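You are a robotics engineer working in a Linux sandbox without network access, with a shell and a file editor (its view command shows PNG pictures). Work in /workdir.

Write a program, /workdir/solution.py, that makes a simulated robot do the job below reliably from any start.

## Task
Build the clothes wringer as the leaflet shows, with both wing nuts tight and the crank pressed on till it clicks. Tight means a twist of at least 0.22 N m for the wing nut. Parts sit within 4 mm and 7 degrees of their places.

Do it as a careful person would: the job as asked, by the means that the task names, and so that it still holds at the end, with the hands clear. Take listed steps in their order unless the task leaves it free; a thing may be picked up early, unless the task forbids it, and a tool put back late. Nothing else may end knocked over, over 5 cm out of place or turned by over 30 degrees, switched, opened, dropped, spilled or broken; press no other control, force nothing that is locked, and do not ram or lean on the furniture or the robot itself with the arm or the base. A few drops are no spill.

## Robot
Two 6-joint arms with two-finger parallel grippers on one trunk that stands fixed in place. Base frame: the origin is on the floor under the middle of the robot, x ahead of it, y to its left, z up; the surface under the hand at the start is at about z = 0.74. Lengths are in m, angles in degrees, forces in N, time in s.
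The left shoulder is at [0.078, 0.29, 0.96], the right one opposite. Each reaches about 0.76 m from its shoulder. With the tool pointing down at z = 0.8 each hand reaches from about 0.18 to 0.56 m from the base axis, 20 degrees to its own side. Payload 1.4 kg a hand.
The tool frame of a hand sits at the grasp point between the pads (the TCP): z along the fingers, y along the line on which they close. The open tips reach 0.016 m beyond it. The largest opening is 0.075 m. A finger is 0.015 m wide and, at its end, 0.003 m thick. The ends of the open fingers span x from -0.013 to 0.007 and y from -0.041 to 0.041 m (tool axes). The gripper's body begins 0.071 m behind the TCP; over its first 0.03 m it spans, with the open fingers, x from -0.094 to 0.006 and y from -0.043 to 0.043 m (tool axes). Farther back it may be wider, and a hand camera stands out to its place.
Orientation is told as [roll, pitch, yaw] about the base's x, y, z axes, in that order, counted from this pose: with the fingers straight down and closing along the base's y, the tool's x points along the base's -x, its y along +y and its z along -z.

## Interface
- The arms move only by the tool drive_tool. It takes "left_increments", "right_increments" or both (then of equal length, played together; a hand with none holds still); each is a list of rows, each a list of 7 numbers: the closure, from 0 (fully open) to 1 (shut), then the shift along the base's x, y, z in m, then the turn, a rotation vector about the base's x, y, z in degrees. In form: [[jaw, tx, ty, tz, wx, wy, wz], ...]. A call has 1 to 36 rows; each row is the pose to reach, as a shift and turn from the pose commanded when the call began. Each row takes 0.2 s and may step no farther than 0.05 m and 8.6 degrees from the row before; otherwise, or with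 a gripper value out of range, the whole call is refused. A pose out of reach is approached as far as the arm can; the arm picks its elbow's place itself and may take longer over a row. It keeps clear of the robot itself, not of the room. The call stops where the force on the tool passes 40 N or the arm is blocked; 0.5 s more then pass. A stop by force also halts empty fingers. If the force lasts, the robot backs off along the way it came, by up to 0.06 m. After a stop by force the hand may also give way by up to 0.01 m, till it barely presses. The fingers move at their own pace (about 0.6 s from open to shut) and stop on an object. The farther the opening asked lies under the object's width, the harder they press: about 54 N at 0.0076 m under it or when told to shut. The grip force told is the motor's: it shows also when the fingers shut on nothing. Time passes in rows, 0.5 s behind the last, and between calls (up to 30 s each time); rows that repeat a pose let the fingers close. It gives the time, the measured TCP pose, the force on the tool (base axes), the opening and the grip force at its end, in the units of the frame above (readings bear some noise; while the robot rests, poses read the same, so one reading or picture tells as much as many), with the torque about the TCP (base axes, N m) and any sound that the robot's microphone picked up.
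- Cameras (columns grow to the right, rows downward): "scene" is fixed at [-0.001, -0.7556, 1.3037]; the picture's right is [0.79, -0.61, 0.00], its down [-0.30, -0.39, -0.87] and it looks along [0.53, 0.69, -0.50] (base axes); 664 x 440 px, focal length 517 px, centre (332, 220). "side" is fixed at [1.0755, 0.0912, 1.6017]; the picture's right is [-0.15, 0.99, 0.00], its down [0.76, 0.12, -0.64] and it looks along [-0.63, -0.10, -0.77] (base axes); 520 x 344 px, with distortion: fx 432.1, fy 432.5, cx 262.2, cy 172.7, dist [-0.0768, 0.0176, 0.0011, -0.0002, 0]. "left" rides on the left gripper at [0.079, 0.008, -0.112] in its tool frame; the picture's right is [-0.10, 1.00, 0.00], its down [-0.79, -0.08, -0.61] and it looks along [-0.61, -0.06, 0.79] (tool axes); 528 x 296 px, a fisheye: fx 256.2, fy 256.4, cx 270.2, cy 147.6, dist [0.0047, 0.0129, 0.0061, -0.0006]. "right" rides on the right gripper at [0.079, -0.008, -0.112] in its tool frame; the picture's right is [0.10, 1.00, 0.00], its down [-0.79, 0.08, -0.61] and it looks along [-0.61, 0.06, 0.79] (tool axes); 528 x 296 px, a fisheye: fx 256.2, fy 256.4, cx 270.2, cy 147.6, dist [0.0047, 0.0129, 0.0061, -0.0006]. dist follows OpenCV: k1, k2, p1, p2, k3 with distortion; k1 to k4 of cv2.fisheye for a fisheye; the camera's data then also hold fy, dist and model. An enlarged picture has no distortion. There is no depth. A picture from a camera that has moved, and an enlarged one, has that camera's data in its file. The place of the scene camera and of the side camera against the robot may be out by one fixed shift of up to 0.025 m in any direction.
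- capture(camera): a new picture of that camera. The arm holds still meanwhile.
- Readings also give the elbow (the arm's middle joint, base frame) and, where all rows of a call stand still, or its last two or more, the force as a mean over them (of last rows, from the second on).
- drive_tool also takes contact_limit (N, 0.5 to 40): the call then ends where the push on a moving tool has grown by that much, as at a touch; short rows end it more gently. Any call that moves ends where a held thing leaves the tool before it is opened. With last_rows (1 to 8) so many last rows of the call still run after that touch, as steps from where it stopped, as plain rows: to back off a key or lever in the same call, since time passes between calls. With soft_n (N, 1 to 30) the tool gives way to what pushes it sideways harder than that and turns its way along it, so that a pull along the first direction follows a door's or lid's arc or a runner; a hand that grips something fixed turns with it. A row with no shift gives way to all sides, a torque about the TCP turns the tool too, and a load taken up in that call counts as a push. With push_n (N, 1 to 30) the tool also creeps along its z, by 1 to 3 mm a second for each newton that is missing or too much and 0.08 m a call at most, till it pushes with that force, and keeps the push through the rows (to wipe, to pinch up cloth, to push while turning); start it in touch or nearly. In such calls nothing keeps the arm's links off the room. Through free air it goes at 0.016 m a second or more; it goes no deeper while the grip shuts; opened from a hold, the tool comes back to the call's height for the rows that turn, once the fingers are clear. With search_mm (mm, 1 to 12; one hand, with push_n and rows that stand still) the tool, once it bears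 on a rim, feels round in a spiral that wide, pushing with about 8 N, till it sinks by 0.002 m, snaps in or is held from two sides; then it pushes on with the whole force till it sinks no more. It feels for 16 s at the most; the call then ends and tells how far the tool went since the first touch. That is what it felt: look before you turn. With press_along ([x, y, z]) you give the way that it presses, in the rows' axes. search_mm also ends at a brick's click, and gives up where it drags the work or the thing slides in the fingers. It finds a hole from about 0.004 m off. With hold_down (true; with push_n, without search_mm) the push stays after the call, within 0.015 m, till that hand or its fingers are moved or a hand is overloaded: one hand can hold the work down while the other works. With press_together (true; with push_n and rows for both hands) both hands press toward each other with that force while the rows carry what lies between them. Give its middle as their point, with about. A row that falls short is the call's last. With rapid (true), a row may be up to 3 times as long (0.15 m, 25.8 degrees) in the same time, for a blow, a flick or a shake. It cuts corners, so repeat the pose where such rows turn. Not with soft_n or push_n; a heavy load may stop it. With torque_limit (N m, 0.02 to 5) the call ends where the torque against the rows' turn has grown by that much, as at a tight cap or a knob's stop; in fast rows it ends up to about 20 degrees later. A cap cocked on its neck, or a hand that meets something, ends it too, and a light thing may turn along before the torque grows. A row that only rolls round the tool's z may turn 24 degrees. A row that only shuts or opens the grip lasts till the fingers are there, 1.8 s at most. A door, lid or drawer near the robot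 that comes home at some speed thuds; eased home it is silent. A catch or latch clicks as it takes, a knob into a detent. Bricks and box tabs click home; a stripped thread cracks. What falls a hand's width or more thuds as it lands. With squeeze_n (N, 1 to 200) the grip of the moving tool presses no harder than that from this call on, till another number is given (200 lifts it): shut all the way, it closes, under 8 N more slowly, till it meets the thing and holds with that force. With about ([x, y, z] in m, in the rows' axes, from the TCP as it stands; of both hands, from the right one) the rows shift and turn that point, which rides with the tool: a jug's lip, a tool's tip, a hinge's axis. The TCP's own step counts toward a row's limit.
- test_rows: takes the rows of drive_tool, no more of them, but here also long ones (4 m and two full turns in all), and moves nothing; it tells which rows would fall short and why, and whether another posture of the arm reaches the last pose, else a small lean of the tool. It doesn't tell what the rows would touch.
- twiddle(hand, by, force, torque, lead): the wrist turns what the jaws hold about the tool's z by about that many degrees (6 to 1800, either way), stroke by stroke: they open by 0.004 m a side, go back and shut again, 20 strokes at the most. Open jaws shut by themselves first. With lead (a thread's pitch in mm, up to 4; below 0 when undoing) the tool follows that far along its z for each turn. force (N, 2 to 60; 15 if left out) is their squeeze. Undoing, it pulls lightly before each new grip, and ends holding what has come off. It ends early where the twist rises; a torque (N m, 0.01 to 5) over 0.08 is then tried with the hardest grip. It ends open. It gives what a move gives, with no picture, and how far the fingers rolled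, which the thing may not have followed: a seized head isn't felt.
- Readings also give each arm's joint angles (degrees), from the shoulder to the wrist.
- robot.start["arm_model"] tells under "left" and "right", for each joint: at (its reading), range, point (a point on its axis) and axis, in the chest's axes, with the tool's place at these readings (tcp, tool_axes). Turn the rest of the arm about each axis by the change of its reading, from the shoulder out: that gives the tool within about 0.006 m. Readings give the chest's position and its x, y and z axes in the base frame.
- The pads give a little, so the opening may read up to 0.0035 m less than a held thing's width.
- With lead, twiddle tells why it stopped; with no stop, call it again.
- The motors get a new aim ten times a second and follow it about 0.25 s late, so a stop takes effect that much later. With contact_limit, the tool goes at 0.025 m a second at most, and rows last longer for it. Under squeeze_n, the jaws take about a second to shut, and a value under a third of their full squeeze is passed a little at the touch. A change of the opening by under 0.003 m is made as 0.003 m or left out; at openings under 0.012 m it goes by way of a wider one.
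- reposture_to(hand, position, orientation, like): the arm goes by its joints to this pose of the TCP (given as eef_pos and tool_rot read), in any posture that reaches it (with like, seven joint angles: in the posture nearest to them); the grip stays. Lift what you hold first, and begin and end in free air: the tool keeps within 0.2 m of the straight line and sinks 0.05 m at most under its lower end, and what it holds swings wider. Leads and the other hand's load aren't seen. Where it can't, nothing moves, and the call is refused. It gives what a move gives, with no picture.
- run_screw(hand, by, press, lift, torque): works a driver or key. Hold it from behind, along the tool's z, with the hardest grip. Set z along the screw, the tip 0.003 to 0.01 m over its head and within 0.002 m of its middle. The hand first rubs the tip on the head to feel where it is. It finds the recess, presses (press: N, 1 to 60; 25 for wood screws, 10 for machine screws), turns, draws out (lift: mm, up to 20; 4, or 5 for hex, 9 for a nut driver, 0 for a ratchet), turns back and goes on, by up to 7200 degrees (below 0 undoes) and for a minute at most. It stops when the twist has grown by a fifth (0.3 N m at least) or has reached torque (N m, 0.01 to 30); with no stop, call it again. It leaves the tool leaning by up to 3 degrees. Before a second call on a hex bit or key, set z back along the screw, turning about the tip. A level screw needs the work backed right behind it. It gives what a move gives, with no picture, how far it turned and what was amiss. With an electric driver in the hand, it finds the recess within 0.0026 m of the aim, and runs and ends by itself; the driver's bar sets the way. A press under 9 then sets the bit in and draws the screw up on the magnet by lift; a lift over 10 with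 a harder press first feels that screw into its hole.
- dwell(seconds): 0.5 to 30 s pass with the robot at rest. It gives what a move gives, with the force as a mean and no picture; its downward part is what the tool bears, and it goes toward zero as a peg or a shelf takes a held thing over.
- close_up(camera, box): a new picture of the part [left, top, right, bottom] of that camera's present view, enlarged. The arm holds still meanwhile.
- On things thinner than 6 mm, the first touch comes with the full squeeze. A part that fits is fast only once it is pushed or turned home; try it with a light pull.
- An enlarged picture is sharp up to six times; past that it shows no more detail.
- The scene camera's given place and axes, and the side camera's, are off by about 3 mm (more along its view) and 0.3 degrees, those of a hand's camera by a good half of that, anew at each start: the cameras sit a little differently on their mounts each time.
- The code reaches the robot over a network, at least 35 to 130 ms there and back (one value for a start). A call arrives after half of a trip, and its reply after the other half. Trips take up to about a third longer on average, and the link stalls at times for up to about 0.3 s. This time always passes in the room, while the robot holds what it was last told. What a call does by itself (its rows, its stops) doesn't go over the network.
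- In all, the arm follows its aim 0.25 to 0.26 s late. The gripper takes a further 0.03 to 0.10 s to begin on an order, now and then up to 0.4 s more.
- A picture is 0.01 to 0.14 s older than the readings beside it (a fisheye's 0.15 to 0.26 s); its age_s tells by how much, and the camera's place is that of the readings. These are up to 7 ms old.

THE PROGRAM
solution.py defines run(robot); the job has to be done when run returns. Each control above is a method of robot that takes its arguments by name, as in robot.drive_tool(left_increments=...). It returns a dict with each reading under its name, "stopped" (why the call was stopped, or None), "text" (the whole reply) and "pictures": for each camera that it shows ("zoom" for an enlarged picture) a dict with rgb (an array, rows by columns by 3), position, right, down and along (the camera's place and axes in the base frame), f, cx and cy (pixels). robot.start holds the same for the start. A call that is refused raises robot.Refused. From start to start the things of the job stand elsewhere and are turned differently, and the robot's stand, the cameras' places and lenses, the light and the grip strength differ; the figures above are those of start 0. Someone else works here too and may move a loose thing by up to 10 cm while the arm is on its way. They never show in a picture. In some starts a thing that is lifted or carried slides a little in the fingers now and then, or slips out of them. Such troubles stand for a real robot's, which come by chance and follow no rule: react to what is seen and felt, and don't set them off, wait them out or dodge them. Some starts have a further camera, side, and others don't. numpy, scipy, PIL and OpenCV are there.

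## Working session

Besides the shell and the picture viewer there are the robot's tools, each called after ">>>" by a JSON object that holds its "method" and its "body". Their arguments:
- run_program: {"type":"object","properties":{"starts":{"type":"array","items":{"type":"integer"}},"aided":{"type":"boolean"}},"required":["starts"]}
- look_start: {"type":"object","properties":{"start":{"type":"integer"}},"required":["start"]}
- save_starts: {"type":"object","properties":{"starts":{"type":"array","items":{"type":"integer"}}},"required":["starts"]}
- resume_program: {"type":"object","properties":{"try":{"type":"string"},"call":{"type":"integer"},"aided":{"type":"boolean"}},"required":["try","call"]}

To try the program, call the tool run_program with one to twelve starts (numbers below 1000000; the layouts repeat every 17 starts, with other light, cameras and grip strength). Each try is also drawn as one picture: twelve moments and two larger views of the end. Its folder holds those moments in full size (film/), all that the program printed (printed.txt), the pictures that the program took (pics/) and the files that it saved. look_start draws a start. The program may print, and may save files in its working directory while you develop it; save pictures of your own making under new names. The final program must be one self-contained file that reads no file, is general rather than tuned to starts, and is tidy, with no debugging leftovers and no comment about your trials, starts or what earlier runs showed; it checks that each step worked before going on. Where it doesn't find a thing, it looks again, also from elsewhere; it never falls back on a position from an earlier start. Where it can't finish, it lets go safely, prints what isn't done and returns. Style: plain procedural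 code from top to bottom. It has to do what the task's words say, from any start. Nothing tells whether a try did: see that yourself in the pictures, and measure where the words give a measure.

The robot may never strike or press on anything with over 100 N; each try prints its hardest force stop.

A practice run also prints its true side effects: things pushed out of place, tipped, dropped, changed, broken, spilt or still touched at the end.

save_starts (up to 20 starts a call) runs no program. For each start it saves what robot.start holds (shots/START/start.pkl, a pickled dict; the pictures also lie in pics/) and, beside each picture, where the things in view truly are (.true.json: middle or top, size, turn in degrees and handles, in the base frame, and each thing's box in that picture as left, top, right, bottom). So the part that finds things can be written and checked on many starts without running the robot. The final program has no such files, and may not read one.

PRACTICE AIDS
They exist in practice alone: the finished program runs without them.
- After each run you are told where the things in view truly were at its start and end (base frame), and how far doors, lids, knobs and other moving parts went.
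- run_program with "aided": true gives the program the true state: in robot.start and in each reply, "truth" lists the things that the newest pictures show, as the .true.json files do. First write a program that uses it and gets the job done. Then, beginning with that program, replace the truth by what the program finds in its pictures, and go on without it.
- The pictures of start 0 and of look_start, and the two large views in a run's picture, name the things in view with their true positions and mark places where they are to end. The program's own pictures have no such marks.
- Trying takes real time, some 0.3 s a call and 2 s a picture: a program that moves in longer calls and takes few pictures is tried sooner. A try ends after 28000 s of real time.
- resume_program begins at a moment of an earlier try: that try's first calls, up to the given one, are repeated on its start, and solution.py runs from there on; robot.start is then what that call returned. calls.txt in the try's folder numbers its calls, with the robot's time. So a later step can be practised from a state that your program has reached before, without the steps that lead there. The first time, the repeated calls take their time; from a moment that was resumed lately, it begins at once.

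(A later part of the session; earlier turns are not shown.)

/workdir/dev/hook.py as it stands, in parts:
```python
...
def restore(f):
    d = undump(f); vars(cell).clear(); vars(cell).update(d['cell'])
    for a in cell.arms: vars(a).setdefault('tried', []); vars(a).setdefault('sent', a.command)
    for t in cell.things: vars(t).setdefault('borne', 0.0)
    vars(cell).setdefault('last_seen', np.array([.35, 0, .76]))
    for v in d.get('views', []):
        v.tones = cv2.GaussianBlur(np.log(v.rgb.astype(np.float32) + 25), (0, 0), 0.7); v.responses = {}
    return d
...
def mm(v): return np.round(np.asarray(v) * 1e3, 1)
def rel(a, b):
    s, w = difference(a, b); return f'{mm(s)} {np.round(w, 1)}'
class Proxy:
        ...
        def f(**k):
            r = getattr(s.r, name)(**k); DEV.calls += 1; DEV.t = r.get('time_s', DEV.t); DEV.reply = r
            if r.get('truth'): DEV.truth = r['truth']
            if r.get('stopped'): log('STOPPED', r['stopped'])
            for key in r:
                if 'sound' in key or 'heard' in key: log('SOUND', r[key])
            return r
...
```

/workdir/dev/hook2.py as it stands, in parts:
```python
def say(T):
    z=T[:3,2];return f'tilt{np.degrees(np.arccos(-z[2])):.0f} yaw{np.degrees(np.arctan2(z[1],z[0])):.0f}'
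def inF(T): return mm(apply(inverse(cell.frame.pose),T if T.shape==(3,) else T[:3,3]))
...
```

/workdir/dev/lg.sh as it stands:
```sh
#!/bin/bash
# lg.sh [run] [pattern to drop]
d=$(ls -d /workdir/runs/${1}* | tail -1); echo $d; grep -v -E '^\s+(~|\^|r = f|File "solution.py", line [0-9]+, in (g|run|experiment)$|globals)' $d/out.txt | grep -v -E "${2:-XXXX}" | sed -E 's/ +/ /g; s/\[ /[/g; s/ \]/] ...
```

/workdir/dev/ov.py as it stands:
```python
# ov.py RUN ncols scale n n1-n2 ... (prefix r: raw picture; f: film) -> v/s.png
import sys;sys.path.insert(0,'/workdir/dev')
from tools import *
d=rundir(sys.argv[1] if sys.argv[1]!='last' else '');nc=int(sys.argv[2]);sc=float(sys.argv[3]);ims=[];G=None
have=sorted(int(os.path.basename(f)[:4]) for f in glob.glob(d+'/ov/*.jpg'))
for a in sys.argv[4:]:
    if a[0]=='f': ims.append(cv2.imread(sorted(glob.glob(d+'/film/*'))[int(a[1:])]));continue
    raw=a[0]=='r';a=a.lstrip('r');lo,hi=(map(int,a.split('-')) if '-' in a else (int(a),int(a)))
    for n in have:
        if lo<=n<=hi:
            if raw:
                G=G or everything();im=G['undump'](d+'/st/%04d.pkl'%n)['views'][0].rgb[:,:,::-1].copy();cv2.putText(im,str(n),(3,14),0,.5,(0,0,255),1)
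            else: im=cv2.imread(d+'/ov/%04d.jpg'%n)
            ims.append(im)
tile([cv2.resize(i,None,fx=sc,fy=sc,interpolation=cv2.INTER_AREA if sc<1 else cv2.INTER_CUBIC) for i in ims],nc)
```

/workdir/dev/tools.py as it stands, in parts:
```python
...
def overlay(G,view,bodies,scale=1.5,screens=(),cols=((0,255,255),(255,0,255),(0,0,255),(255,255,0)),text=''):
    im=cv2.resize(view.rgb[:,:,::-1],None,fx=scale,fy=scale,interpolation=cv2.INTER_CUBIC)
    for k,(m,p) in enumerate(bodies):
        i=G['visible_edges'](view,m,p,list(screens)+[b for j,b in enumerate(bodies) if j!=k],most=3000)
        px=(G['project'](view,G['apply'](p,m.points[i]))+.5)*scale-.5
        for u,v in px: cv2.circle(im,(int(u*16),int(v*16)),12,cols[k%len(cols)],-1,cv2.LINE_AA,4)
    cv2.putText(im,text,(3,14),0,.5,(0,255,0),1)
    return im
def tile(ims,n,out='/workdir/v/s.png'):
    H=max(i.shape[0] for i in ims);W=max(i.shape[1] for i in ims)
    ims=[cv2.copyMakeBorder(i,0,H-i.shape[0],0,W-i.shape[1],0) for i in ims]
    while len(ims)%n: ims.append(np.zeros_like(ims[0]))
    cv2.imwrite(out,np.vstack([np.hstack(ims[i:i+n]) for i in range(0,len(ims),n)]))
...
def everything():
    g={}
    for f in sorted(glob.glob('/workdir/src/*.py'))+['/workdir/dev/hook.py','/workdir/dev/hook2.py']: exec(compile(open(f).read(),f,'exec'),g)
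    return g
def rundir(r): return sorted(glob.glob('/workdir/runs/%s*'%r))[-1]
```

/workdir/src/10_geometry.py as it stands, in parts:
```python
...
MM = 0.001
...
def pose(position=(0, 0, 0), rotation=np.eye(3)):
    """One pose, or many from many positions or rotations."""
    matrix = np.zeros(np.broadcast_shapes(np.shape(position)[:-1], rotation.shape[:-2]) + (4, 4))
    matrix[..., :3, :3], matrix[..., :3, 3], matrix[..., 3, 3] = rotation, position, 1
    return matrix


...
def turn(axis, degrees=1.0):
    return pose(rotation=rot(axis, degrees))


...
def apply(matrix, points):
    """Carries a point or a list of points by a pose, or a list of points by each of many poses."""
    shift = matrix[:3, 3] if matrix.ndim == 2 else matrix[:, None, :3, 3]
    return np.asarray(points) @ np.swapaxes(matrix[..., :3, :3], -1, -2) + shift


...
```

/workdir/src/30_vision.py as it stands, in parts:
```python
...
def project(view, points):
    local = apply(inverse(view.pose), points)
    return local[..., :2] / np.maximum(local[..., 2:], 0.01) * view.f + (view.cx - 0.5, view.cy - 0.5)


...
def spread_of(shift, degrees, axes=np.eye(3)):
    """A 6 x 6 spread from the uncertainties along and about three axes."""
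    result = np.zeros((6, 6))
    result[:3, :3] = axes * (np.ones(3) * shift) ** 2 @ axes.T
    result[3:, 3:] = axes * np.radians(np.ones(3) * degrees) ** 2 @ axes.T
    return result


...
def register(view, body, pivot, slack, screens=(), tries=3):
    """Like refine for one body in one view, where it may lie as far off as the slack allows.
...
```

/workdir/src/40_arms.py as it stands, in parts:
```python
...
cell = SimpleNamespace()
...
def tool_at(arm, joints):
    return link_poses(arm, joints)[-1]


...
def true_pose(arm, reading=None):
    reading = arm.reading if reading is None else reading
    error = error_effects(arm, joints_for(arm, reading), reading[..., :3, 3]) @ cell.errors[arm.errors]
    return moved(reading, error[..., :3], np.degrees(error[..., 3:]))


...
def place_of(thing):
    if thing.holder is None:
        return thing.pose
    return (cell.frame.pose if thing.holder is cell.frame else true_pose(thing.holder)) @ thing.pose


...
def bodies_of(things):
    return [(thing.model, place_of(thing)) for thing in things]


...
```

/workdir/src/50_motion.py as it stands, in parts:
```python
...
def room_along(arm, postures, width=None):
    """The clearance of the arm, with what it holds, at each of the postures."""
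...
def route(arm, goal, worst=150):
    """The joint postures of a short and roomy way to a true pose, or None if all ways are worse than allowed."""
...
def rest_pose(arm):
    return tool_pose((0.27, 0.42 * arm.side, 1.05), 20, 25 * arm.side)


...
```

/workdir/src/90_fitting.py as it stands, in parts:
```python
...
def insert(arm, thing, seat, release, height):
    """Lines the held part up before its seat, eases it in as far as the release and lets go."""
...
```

```bash
cd /workdir; dev/lg.sh "" " fit " | cut -c1-200
```

```text
/workdir/runs/023_start0
[128 235s] TAKE l grey roller [-63. 217.9 27.2] w44 tilt0 yaw-177 [0. -20. -4.]
[136 249s] took 43.4 err[-4.9 1. -0.5] [-0. -1.9 -3.3] [-0.6 0. 0.]
[138 251s] INSERT l grey roller [0. 0. 89.2] h1 tilt75 yaw0
[142 259s] M l L126 [-0.2 -1.3 219.3] [2.6 1.2 4.1] v [1.4 1.4] err[1.9 -1.3 -0.7] F [-2. 1. -4.]
[144 265s] M r L126 [0.5 -1. 218.7] [2.9 0.6 2.7] v [0.6 0.6] err[2.3 -0.9 -1.4] F [-2. 1. -4.]
[146 265s] M r L126 [0.3 -0.4 217.9] [3. 0.4 2.1] v [0.4 0.4] err[1.9 -0.3 -2.3] F [-2. 1. -4.]
[147 269s] settle l [0.9 -1.4 0.] [0.7 1. 0.]
[150 269s] M rl L112 [1. -1. 201.8] [0.8 1. -0.2] v [0.3 0.3] err[2.1 -1. -2.8] F [0. -0. -4.]
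[153 273s] M rl L98 [1.9 -1.2 188.2] [0.6 0.8 -0.4] v [0.4 0.4] err[1.9 -1.2 -2.4] F [0. -0. -3.]
[160 284s] M rl L0 [-0.9 2.5 89.5] [-0.3 0.2 -0.1] v [0.3 0.3] err[-0.8 -0.5 -0.8] F 
[160 284s] ended at [-0.9 2.5 89.5] [-0.33 -74.85 0.18]
[160 284s] == CK grey roller wall 202 cpu 12
[161 292s] TAKE l tall bearing [-135.5 147.6 30.4] w27 tilt50 yaw0 [-11. 0. 42.]
[169 305s] took 26.0 err[-1.5 -0. -1.5] [1.1 0. 0.2] [0. -0.1 0.]
[171 307s] INSERT l tall bearing [0. 126. 90.] h1 tilt53 yaw0
[174 311s] M l L113 [0.5 126.6 203.4] [-0.1 -0.2 -0.1] v [0.7] err[-0.6 0.7 -0.5] F [0. -0. 1.]
[176 317s] M r L113 [0.3 127.3 202.6] [-0.1 -0.1 -0.1] v [0.6] err[-0.8 0.4 -0.3] F [-0. -1. 1.]
[177 317s] M r L113 [0.5 127.4 202.9] [-0.4 -0.4 -0.2] v [0.6] err[-0.7 0.5 0.] F [-0. -1. 1.]
[178 320s] settle l [-0.5 0.1 -0.6] [0.4 0.2 -0.2]
[180 320s] M rl L99 [-0.6 126. 188.1] [0.2 0.4 -0.3] v [0.5] err[-0.5 0.9 -0.8] F [1. -0. 0.]
[183 324s] M rl L85 [-0.7 125.8 174.] [0. 0.5 -0.3] v [0.4] err[-0.6 0.8 -0.9] F [-0. -0. 0.]
[188 331s] M rl L0 [0.5 126.4 89.5] [0.3 -0.1 -0.2] v [0.6] err[0.4 0.2 -1.4] F 
[188 331s] ended at [0.5 126.4 89.5] [0.31 -0.12 -0.25]
[188 331s] == CK tall bearing wall 268 cpu 21
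[189 337s] TAKE r tall bearing [-156.2 -150.6 29.7] w27 tilt49 yaw35 [-11. 0. 42.]
[198 350s] took 26.0 err[-8.5 22.6 -2.3] [1.3 0. 2.5] [0. -0.4 0.]
[200 352s] INSERT r tall bearing [0. -126. 90.] h1 tilt55 yaw1
[203 356s] M r L113 [0.6 -149.2 199.2] [0.3 0.9 -1.8] v [0.8] err[2.9 -0.1 -1.7] F [-3. -0. 0.]
[205 362s] M l L113 [0.5 -149.6 199.8] [0.3 0.8 -1.9] v [0.7] err[3.1 -0.5 -1.1] F [-2. -1. -0.]
[206 362s] M l L113 [1.3 -149.9 199.6] [0.5 -3.8 -0.5] v [1.2] err[1.7 -0.9 -1.3] F [-2. -1. -0.]
[207 366s] settle r [2.3 -3.8 3.7] [-0.3 -0.7 -0.5]
[209 366s] M lr L99 [2.7 -129.9 193.4] [-0.3 -0.4 -0.4] v [0.6] err[1.4 -0.5 -0.5] F [-0. -1. 1.]
[210 369s] settle r [0.7 -2.3 0.6] [-0.1 -0.1 -0.4]
[212 369s] M lr L99 [0.9 -128.4 189.6] [-0. -0.1 -0.3] v [0.5] err[1.7 -0.1 -0.3] F [1. 0. 2.]
[213 372s] settle r [0.4 -0.7 0.9] [0. -0.1 -0.1]
[215 372s] M lr L99 [0.6 -126.8 189.8] [0. -0.1 -0.1] v [0.5] err[1.3 -0.6 -1.1] F [2. -0. 2.]
[216 375s] settle r [-0.5 0.4 1.9] [-0. 0. -0.1]
[218 375s] M lr L99 [-0.4 -125.7 190.7] [-0. 0. -0.1] v [0.5] err[1.3 -0.5 -1.2] F [1. -0. 1.]
[221 378s] M lr L85 [2.4 -126.6 179.7] [0. -0.7 -0.3] v [0.5] err[1.9 -0.3 -1.2] F [-1. -0. 2.]
[226 385s] M lr L0 [2. -124.5 88.2] [0.1 -0.2 2.1] v [0.8] err[2.6 0.7 -2.7] F 
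[226 385s] ended at [2. -124.5 88.2] [0.12 -0.19 2.12]
[226 385s] == CK tall bearing wall 358 cpu 31
[227 392s] TAKE l cream roller [-39.2 276.5 26.8] w44 tilt10 yaw0 [0. 0. 4.]
[234 403s] took 43.1 err[-3.8 4. 0.4] [0. 0.7 0.1] [0.1 0. 0.]
[236 405s] INSERT l cream roller [0. 0. 134.2] h1 tilt31 yaw-16
[239 411s] M l L81 [-6.4 2.1 221.3] [-0.1 1.2 -0.5] v [1.1 1.1] err[-0.4 3.7 1.9] F [-3. 3. -6.]
[241 416s] M r L81 [-5.6 -1.9 220.1] [-0.1 1.3 -0.5] v [0.4 0.4] err[-0.4 -0.2 0.7] F [-3. 2. -6.]
[243 416s] M r L81 [-5.6 -1.6 219.8] [-0.2 1.6 -0.5] v [0.3 0.3] err[-0.4 0.1 0.4] F [-3. 2. -6.]
[244 420s] settle l [-1.1 0.2 -0.7] [0.4 0.7 -0.3]
[247 420s] M rl L67 [-1.9 0.1 199.9] [0.4 1.1 -0.4] v [0.3 0.3] err[-0.8 0. -0.5] F [4. -3. -3.]
[251 424s] M rl L53 [-1. 0.1 190.4] [0.1 0.7 -0.4] v [0.3 0.3] err[-0. 0. 0.] F [3. -3. -3.]
[258 434s] M rl L0 [0.3 3. 133.9] [-0. -1.9 -0.1] v [0.3 0.2] err[1.2 1. -1.5] F 
[258 434s] ended at [0.3 3. 133.9] [-0.08 -31.9 -0.12]
[258 434s] == CK cream roller wall 420 cpu 41
[259 441s] TAKE l pinned bearing [-122.2 70.2 23.3] w27 tilt30 yaw1 [-11. 0. 16.]
[266 453s] took 26.4 err[0.4 -1.8 -1.7] [-0.6 0. -0.8] [0. 0.1 0.]
[268 455s] INSERT l pinned bearing [0. 126. 135.] h18 tilt31 yaw2
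[271 459s] M l L68 [0.4 128. 205.2] [0.2 -0.3 -0.] v [0.7] err[0.4 0.8 -1.3] F [-1. 0. -0.]
[273 466s] M r L68 [0.3 128.6 204.7] [0.2 -0.2 -0.] v [0.6] err[0.2 1.4 -0.7] F [0. -0. 0.]
[274 466s] M r L68 [-0. 128.8 205.3] [0.1 0. -0.1] v [0.6] err[-0. 1.6 -0.1] F [0. -0. 0.]
[275 470s] settle l [-0.1 1.6 -1.1] [0.1 0.1 0.1]
[277 470s] M rl L54 [-0.4 127.5 187.6] [-0.1 0.2 -0.] v [0.4] err[-0.2 1.3 -0.8] F [1. -1. 1.]
[278 472s] settle l [-1.3 -0.7 -0.9] [0.1 -0.1 0.]
[280 472s] M rl L54 [-1.4 125.4 188.2] [0.1 -0.1 -0.] v [0.4] err[-0.2 1.1 -0.2] F [0. -0. 1.]
[281 476s] settle l [-0.1 0.1 2.8] [-0.2 -0.1 -0.1]
[283 476s] M rl L54 [-0.2 126.1 191.9] [-0.2 -0.1 -0.] v [0.4] err[-1. 1. -0.5] F [-0. 1. 1.]
[286 479s] M rl L40 [0.5 126.5 174.2] [-0.3 -0. 0.2] v [0.4] err[-1.3 1.4 -0.2] F [-1. -0. 0.]
[291 484s] M rl L0 [-0.1 126.3 134.6] [0.2 0.1 -0.1] v [0.6] err[-0.9 1.1 -0.8] F 
[291 484s] ended at [-0.1 126.3 134.6] [0.17 0.08 -0.11]
[291 484s] == CK pinned bearing wall 477 cpu 51
[292 490s] TAKE r pinned bearing [-130.8 -105.9 22.8] w27 tilt49 yaw-0 [-11. 0. 16.]
[300 503s] took 26.4 err[-0.5 -1. -3.2] [0.5 -0. 0.4] [0. -0.3 0.]
[302 504s] INSERT r pinned bearing [0. -126. 135.] h18 tilt50 yaw3
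[305 508s] M r L68 [-0.9 -126.3 198.8] [-0.2 0.4 -0.2] v [0.7] err[2.2 -0. -0.6] F [-3. -1. -0.]
[307 514s] M l L68 [-1.3 -126.5 199.5] [-0.2 0.4 -0.2] v [0.7] err[0.8 -0.3 0.1] F [-2. -1. -1.]
[308 514s] M l L68 [-1.7 -126.8 199.6] [-0.2 0.4 -0.] v [0.7] err[0.4 -0.7 0.2] F [-2. -1. -1.]
[309 517s] settle r [-0.6 -0.4 0.4] [-0.2 -0.1 0.1]
[311 517s] M lr L54 [-0.4 -126. 190.] [-0.2 -0.1 0.3] v [0.4] err[0.4 -0.8 0.6] F [1. -0. 1.]
[314 520s] M lr L40 [0.1 -125.6 174.1] [-0.4 -0.1 0.4] v [0.3] err[0.9 -0.3 -0.3] F [-0. -0. 0.]
[319 526s] M lr L0 [0.2 -125.5 134.6] [-0.4 0.2 0.1] v [0.5] err[1. -0.2 -0.8] F 
[319 526s] ended at [0.2 -125.5 134.6] [-0.26 -0.7 -179.88]
[319 526s] == CK pinned bearing wall 522 cpu 58
[320 538s] TAKE l spring [-189.4 60.6 23.1] w17 tilt39 yaw-100 [0. 0. 20.6]
[328 551s] took 16.1 err[-0.2 0.5 -3.3] [1. -0. -0.8] [0. 0.2 -0.]
[330 552s] INSERT l spring [0. 126. 153.] h2 tilt40 yaw3
[334 559s] M l L32 [-3.9 125.7 189.5] [0.3 11. -0.3] v [0.8] err[-1.7 1.4 0.1] F [-1. -0. 0.]
[336 566s] M r UNSEEN L32 [-4.1 126.2 188.5] [0.3 11.1 -0.3] v [0.8] err[-2. 1.8 0.1] F [0. -0. 2.]
[337 566s] M r UNSEEN L32 [-4.1 126.2 188.5] [0.3 11.1 -0.3] v [0.8] err[-2.1 1.8 0.1] F [0. -0. 2.]
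[338 570s] settle l [-0.7 -0.5 -1.1] [-0.2 0.1 0.1]
[340 570s] M rl L18 [-0.7 125.5 170.] [-0.1 0.2 0.2] v [0.7] err[-1.5 1.3 -0.1] F [-0. -0. 1.]
[343 574s] M rl L4 [0.9 124.9 168.8] [-0.4 -0.5 0.2] v [0.7] err[-1.2 1.9 -0.3] F [-4. -0. 10.]
[346 592s] M rl UNSEEN L4 [0.4 127.7 169.5] [-3.2 -6.3 0.3] v [0.7] err[-2.3 1.3 0.2] F [-2. -0. 9.]
spring: the left arm fell short of its goal
[350 598s] == CK spring wall 622 cpu 75
spring: the left arm fell short of its goal
spring: the left arm fell short of its goal
spring: the left arm fell short of its goal
spring: the left arm fell short of its goal
spring: the left arm fell short of its goal
spring: the left arm fell short of its goal
Traceback (most recent call last):
RuntimeError: the spring could not be fitted
[362 634s] END wall 663 cpu 94
```

```bash
cd /workdir; sed -n '184,194p' runs/023_start0/calls.txt | tr '\n' ';'; python3 - <<'E'
import sys;sys.path.insert(0,'/workdir/dev')
from tools import *
g=everything();globals().update(g)
restore('/workdir/runs/023_start0/st/ck0188.pkl')
for arm in cell.arms:
    P=route(arm,rest_pose(arm),1500);r=room_along(arm,P);T=true_pose(arm,tool_at(arm,P))
    print(arm.name,arm.width,inF(true_pose(arm)),say(true_pose(arm)),len(P))
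    for t,x in list(zip(T,r))[:14]: print(inF(t),say(t),mm(x))
E
python3 dev/ov.py last 3 1 187-188 r188
```

```text
184 328.1 s drive_tool;185 329.1 s drive_tool;186 330.9 s drive_tool;187 331.0 s close_up;188 331.7 s close_up;189 337.4 s drive_tool;190 338.4 s drive_tool;191 342.3 s drive_tool;192 343.8 s drive_tool;193 343.9 s close_up;194 345.8 s drive_tool;left 0.035 [-19.4 134.  156. ] tilt55 yaw4 46
[-24.5 133.9 159.8] tilt55 yaw4 -2.9
[-29.6 133.9 163.4] tilt55 yaw4 -3.9
[-34.7 133.8 167.2] tilt55 yaw4 -3.2
[-39.8 133.8 170.8] tilt55 yaw4 -1.1
[-44.9 133.7 174.6] tilt55 yaw4 0.9
[-50.  133.7 178.2] tilt55 yaw4 3.6
[-55.1 133.6 181.9] tilt55 yaw4 6.1
[-60.2 133.6 185.6] tilt55 yaw4 7.4
[-59.8 144.9 188.3] tilt54 yaw5 15.7
[-59.8 156.1 191. ] tilt53 yaw6 17.3
[-60.2 167.3 193.7] tilt52 yaw7 18.2
[-61.  178.4 196.5] tilt51 yaw8 22.6
[-62.3 189.5 199.4] tilt50 yaw9 25.0
[-64.  200.5 202.3] tilt49 yaw10 25.0
right 0.035 [-76.2  79.9 213.5] tilt80 yaw39 79
[-78.9  77.3 220.3] tilt80 yaw39 -2.7
[-81.8  74.6 227. ] tilt80 yaw39 -5.3
[-84.8  71.9 233.4] tilt80 yaw39 -1.6
[-88.   69.  239.8] tilt80 yaw39 3.1
[-91.2  66.  245.9] tilt80 yaw39 8.1
[-94.6  63.  251.9] tilt80 yaw39 13.5
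[-97.4  60.4 258.7] tilt80 yaw39 14.2
[-100.3   57.7  265.4] tilt80 yaw39 12.7
[-103.3   54.9  271.9] tilt80 yaw39 11.2
[-106.5   52.   278.2] tilt80 yaw39 9.2
[-109.8   49.   284.4] tilt80 yaw39 9.6
[-113.2   46.   290.4] tilt80 yaw39 11.3
[-116.    43.3  297.2] tilt80 yaw39 13.7
[-118.9   40.6  303.8] tilt81 yaw39 16.4
```

View /workdir/v/s.png

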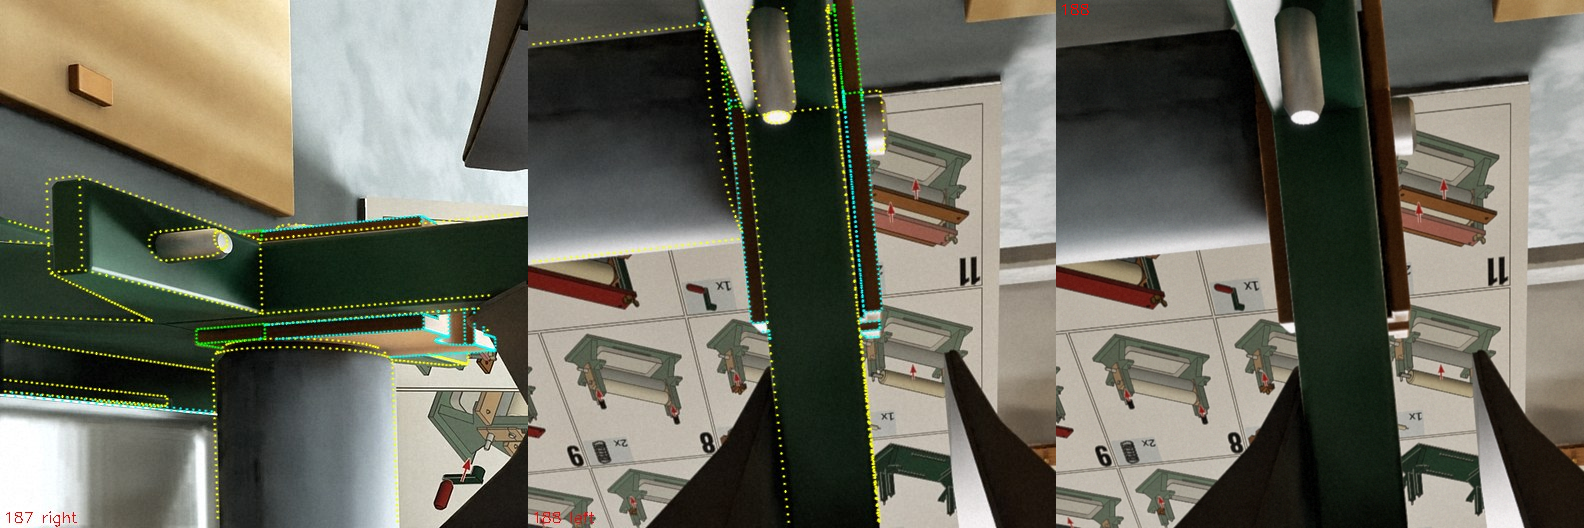

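```bash
cd /workdir; grep -B4 -E " L0 " runs/023_start0/out.txt | grep -E "fit|L0" | cut -c1-110 | sed -E 's/ +/ /g'; sed -n '/\[330 /,/\[350 /p' runs/023_start0/out.txt | grep " fit " | sed -E 's/ +/ /g';  python3 dev/ov.py last 4 .75 330-350
```

```text
[159 284s] fit r frame 0.71 n250 x2 e73 [0.4 0.2 0.9] [0. 0.1 0.1]
[159 284s] fit r grey roller 0.64 n160 x6 e34 [-1.2 1.9 1.5] [-0.2 0.8 -0.2]
[160 284s] fit l frame 0.79 n28 x5 e9 [-0.5 1.1 -0.7] [0.6 0.8 0.1]
[160 284s] fit l grey roller 0.87 n80 x10 e32 [-2.7 4.5 -1.3] [0.7 0.2 0.1]
[160 284s] M rl L0 [-0.9 2.5 89.5] [-0.3 0.2 -0.1] v [0.3 0.3] err[-0.8 -0.5 -0.8] F 
[187 331s] fit r frame 0.69 n174 x4 e46 BOLD [ 1.2 -2. 1.6] [ 0.1 -0.1 -0.5]
[187 331s] fit r tall bearing 0.78 n134 x0 e48 [ 1. -0. -1.] [ 0.2 0.2 -0.3]
[188 331s] fit l frame 0.84 n304 x7 e126 [-0.3 -0.5 1.2] [-0.4 0.2 -0.5]
[188 331s] fit l tall bearing 0.71 n129 x2 e37 [-0.6 0.4 0.4] [ 0. -0.6 0.4]
[188 331s] M rl L0 [ 0.5 126.4 89.5] [ 0.3 -0.1 -0.2] v [0.6] err[ 0.4 0.2 -1.4] F 
[225 385s] fit l frame 0.67 n79 x1 e19 [-0.2 0.6 -0.4] [ 0.2 -0.1 -0.1]
[225 385s] fit l tall bearing 0.54 n3 x1 e0 [-1.9 2.9 -2.3] [-0.1 0. 0.2]
[226 385s] fit r frame 0.77 n290 x8 e98 [-1.7 0.2 2.4] [-0.1 0.3 0.1]
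[226 385s] fit r tall bearing 0.82 n143 x4 e56 [ 2.6 1. -2. ] [ 0.1 -0.2 2.8]
[226 385s] M lr L0 [ 2. -124.5 88.2] [ 0.1 -0.2 2.1] v [0.8] err[ 2.6 0.7 -2.7] F 
[257 434s] fit r cream roller 0.58 n94 x4 e14 [-1.6 1.6 1.2] [-0.2 -0.3 -0.2]
[257 434s] fit r cream roller 0.58 n86 x4 e12 BOLD [ -0.9 -11.2 1. ] [1. 0. 1.3]
[258 434s] fit l frame 0.69 n165 x2 e44 [-0.8 0. 0.1] [-0.1 -0.2 0.3]
[258 434s] fit l cream roller 0.93 n128 x11 e62 [ 2.3 2.2 -0.9] [-0.3 -0.2 0.5]
[258 434s] M rl L0 [ 0.3 3. 133.9] [-0. -1.9 -0.1] v [0.3 0.2] err[ 1.2 1. -1.5] F 
[290 484s] fit r frame 0.74 n315 x2 e101 [-0. -0.2 0.6] [0.1 0.2 0. ]
[290 484s] fit r pinned bearing 0.79 n71 x0 e26 [ 0.7 0.6 -0.6] [ 0.2 -0. -0.2]
[291 484s] fit l frame 0.74 n353 x14 e108 [-1. -0.7 0.9] [0.6 0.1 0.2]
[291 484s] fit l pinned bearing 0.70 n99 x1 e28 [-0.4 -0.4 -0.1] [0.1 0.3 0.1]
[291 484s] M rl L0 [ -0.1 126.3 134.6] [ 0.2 0.1 -0.1] v [0.6] err[-0.9 1.1 -0.8] F 
[318 526s] fit l frame 0.61 n318 x0 e62 BOLD [ 0.5 -0.5 0.1] [-0.2 -0.1 -0.2]
[318 526s] fit l pinned bearing 0.73 n110 x0 e34 [-0.2 1.1 -0.3] [-0.2 0.1 0.4]
[319 526s] fit r frame 0.73 n172 x3 e52 [-1.4 0. 0.1] [-0.3 0.1 -0.2]
[319 526s] fit r pinned bearing 0.75 n130 x1 e43 [ 0.5 -0.1 0. ] [-0.4 0.1 -0.5]
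[319 526s] M lr L0 [ 0.2 -125.5 134.6] [-0.4 0.2 0.1] v [0.5] err[ 1. -0.2 -0.8] F 
[330 552s] fit l spring 0.47 n298 x3 e15 [-0.7 -2.5 0.4] [0.4 0. 0.4]
[330 552s] fit l spring 0.50 n304 x6 e24 BOLD [-1.5 -2.4 0.8] [ 1.1 -1.3 27.1]
[333 559s] fit l spring 0.50 n273 x10 e17 [-0.9 0.5 1.8] [ 0. 11.5 0. ]
[333 559s] fit l spring 0.51 n258 x3 e21 BOLD [ 5.3 -0.5 0.1] [ 3.2 9.4 12.9]
[334 559s] fit l frame 0.69 n168 x1 e44 [ 0.1 -0.5 -0.2] [0.2 0.1 0.3]
[334 559s] fit l spring 0.48 n228 x0 e15 [-0.4 -0. 0.1] [-0.1 0.2 0. ]
[334 559s] fit l spring 0.53 n210 x2 e22 BOLD [ 6.6 -0.9 -1.8] [ 3.6 -2. 9.2]
[336 566s] fit r frame 0.68 n64 x1 e16 [-0.1 -1.9 -0.2] [ 0. -0.1 0.3]
[336 566s] fit r spring 0.41 n34 x30 e-10 [ 2.1 -1.3 3.1] [ 0.1 0. -0. ]
[336 566s] fit r spring 0.43 n50 x3 e-0 BOLD [ 0.9 -3.1 -1.6] [-12.6 -12.7 2.5]
[337 566s] fit r frame 0.73 n264 x25 e74 [-2. -3.9 1.3] [-0.1 0.3 1.8]
[337 566s] fit r frame 0.74 n278 x8 e86 BOLD [-2.6 -5. 1.5] [-0.2 0.3 2.4]
[337 566s] fit r spring 0.44 n107 x11 e-1 [ 1.8 -1.9 0. ] [-0.3 -0.7 -0.1]
[337 566s] fit r spring 0.54 n113 x1 e13 BOLD [ 3.2 0.9 -2.2] [ -0.5 -11.7 1.5]
[339 570s] fit r frame 0.73 n243 x11 e71 [-1.3 -2. 0.3] [-0. -0.1 1.1]
[339 570s] fit r spring 0.43 n93 x3 e-1 [ 1.6 -1.2 0.1] [-0.4 -0.6 -0.1]
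[339 570s] fit r spring 0.44 n90 x1 e2 BOLD [ 0.6 -3.1 0.3] [-2.4 -6. -0.2]
[340 570s] fit l frame 0.71 n141 x0 e41 [-0. -0. -0.2] [ 0.1 -0.2 -0.2]
[340 570s] fit l spring 0.49 n103 x0 e7 [ 0. -0. -0.] [0.2 0.1 0. ]
[340 570s] fit l spring 0.49 n105 x0 e7 BOLD [-0.1 -0.1 -0. ] [1.7 0. 5.2]
[342 574s] fit r frame 0.71 n255 x7 e72 [-0.5 -1.3 0. ] [-0. 0. 0.7]
[342 574s] fit r spring 0.42 n92 x7 e-3 [ 1.4 -1.7 0.5] [-0.4 -0.4 -0.2]
[342 574s] fit r spring 0.37 n94 x10 e-8 BOLD [ 5.5 1.4 -0.9] [ 5.6 -30.5 7.1]
[343 574s] fit l frame 0.69 n144 x2 e38 [-0.1 0.3 -0.7] [-0. 0.1 -0.1]
[343 574s] fit l spring 0.50 n95 x0 e7 [-0. 0. -0.] [0.3 0.1 0.1]
[343 574s] fit l spring 0.48 n81 x1 e5 BOLD [ 5.3 -0.3 -2.4] [ 1.6 -2.1 7.2]
[345 592s] fit r frame 0.73 n252 x5 e76 [-0.8 -1. 0.3] [ 0.1 -0. 0.6]
[345 592s] fit r spring 0.46 n34 x21 e-5 [-1.6 1.6 3. ] [-0. -0.1 -0. ]
[345 592s] fit r spring 0.45 n52 x10 e-2 BOLD [5.1 5.7 2.4] [ 18.8 -24.7 3.6]
[346 592s] fit l frame 0.83 n211 x12 e82 [-0.8 -1.6 -1.7] [ 0.2 0. -0.4]
[346 592s] fit l spring 0.54 n70 x110 e-28 [ 0.4 -0.9 -1.8] [-0. -0. -0.]
[346 592s] fit l spring 0.56 n78 x1 e10 BOLD [ 0.4 -0.9 4.9] [ 0.4 -2.7 -4.1]
```

View /workdir/v/s.png

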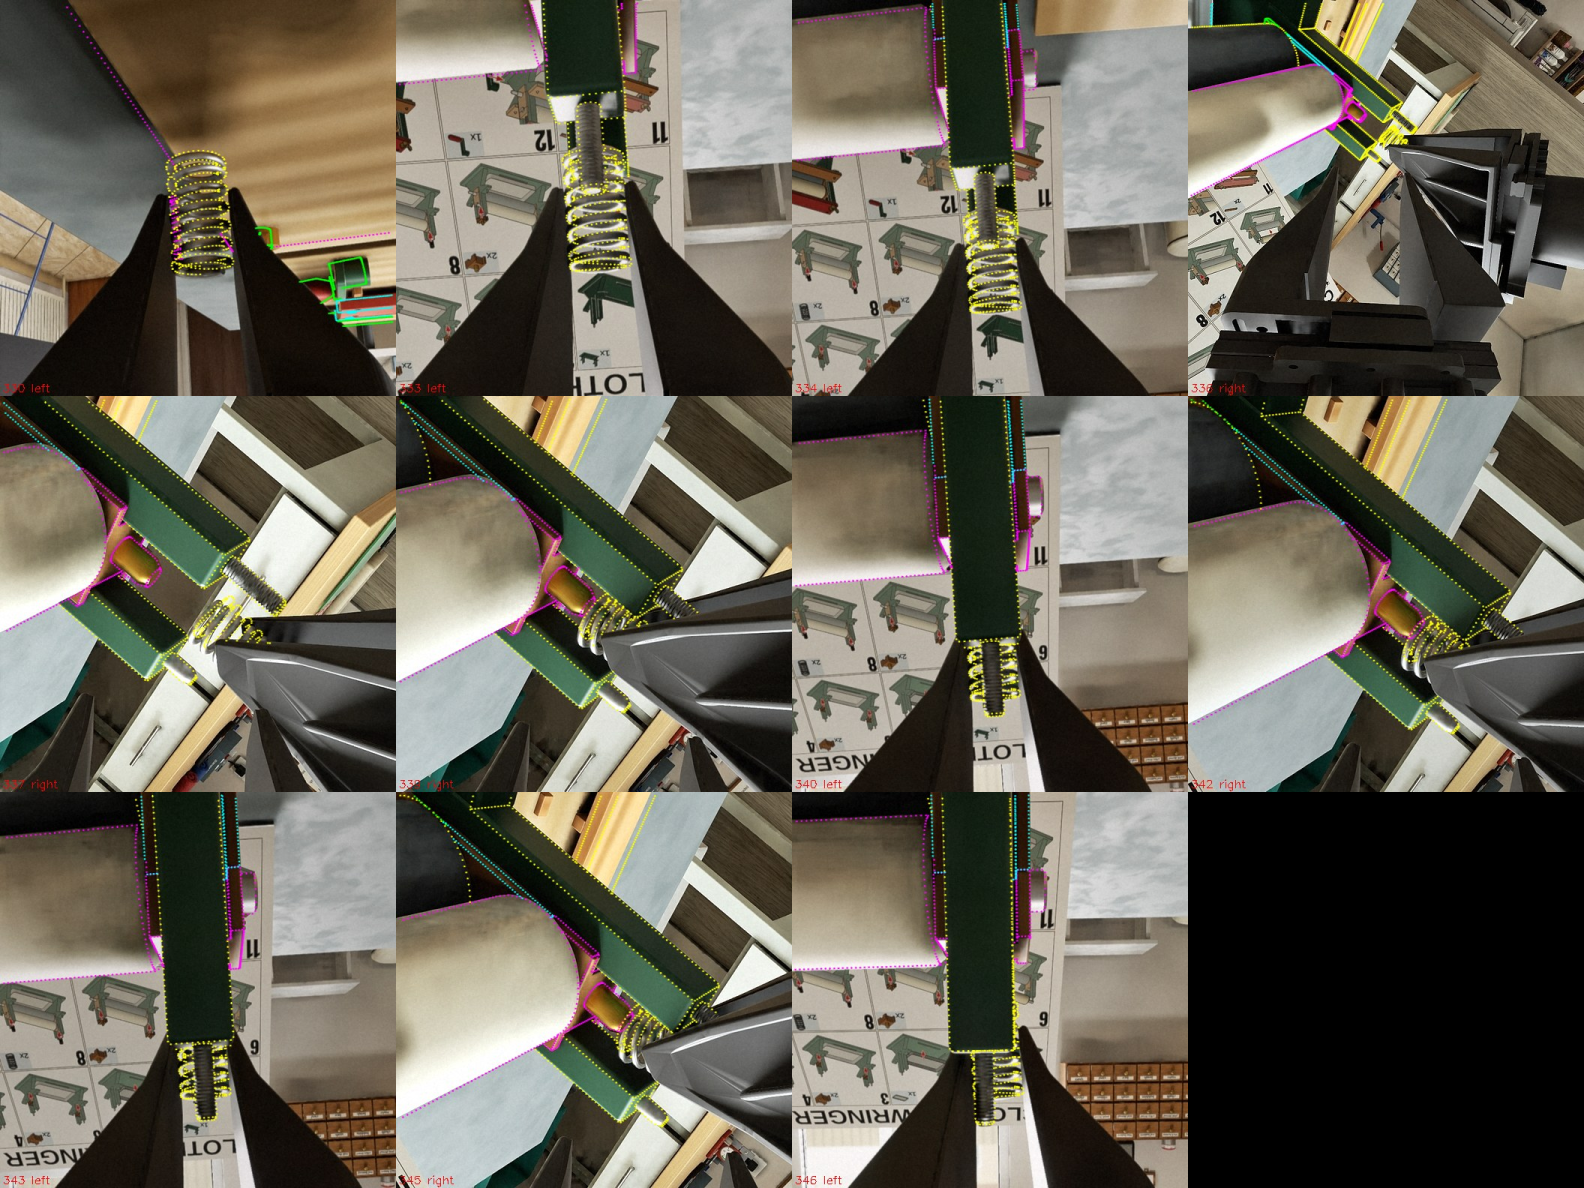

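```bash
cd /workdir; cat > dev/t18.py <<'E'
import sys;sys.path.insert(0,'/workdir/dev')
from tools import *
g=everything();globals().update(g)
ims=[]
for n in sys.argv[2:]:
    d=restore(rundir(sys.argv[1])+'/st/%04d.pkl'%int(n));v=d['views'][0];th=cell.subject;p=place_of(th);m=th.model
    scr=bodies_of(t for t in cell.things if t is not th);R=[]
    for a in range(0,360,30):
        q=p@turn(Z,a);f=register(v,(m,q),apply(q,m.centre),spread_of(2*MM,(4,4,12)),scr);R.append((f.score,a,f.motion@q,f.count))
    print(n,np.array([r[0] for r in R]));s,a,q,c=max(R,key=lambda r:r[0]);print('  ',c,rel(q@pose(m.centre),p@pose(m.centre)),q[:3,2])
    c=project(v,apply(q,m.centre));im=overlay(g,v,[(m,q)],2,scr);raw=cv2.resize(v.rgb[:,:,::-1],None,fx=2,fy=2,interpolation=cv2.INTER_CUBIC)
    x,y=np.clip(2*c-190,0,1056-380).astype(int);ims+=[raw[y:y+380,x:x+380],im[y:y+380,x:x+380]]
tile(ims,4)
E
ls runs/023_start0/st | sed -n '/032[0-9]/p' | tr '\n' ' '; python3 dev/t18.py 023 324 326 330 333 337 339
```

```text
0324.pkl 0326.pkl 324 [0.57 0.59 0.6  0.57 0.56 0.53 0.53 0.51 0.52 0.51 0.54 0.56]
   317.3006587816249 [ 2.7 -0.6 -0.4] [-0.3 -0.7 51.6] [-0.   -0.02  1.  ]
326 [0.57 0.57 0.57 0.54 0.52 0.51 0.53 0.53 0.52 0.52 0.53 0.55]
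   323.83947193348376 [-0.  -0.7  0.5] [-1.5 -1.3 52.2] [-0.   -0.01  1.  ]
330 [0.5  0.51 0.52 0.5  0.5  0.47 0.48 0.48 0.47 0.46 0.45 0.47]
   314.91590065210266 [-0.2 -0.5  1.8] [-0.4 -2.3 64.2] [-0.01 -0.03  1.  ]
333 [0.48 0.54 0.5  0.5  0.5  0.51 0.5  0.51 0.52 0.52 0.49 0.48]
   299.6936836449778 [-2.2  0.   1.4] [-0.4 -0.8 37.3] [-0.02 -0.    1.  ]
337 [0.54 0.57 0.56 0.54 0.51 0.51 0.55 0.55 0.51 0.52 0.5  0.54]
   102.4208075573988 [ 0.7 -0.7 -0.3] [  2.7 -10.9  36. ] [-0.01  0.02  1.  ]
339 [0.5  0.51 0.5  0.47 0.42 0.43 0.45 0.49 0.45 0.45 0.46 0.48]
   92.81178687449145 [ 0.9 -0.2 -0.2] [ -1.  -11.2  36.5] [-0.19 -0.04  0.98]
```

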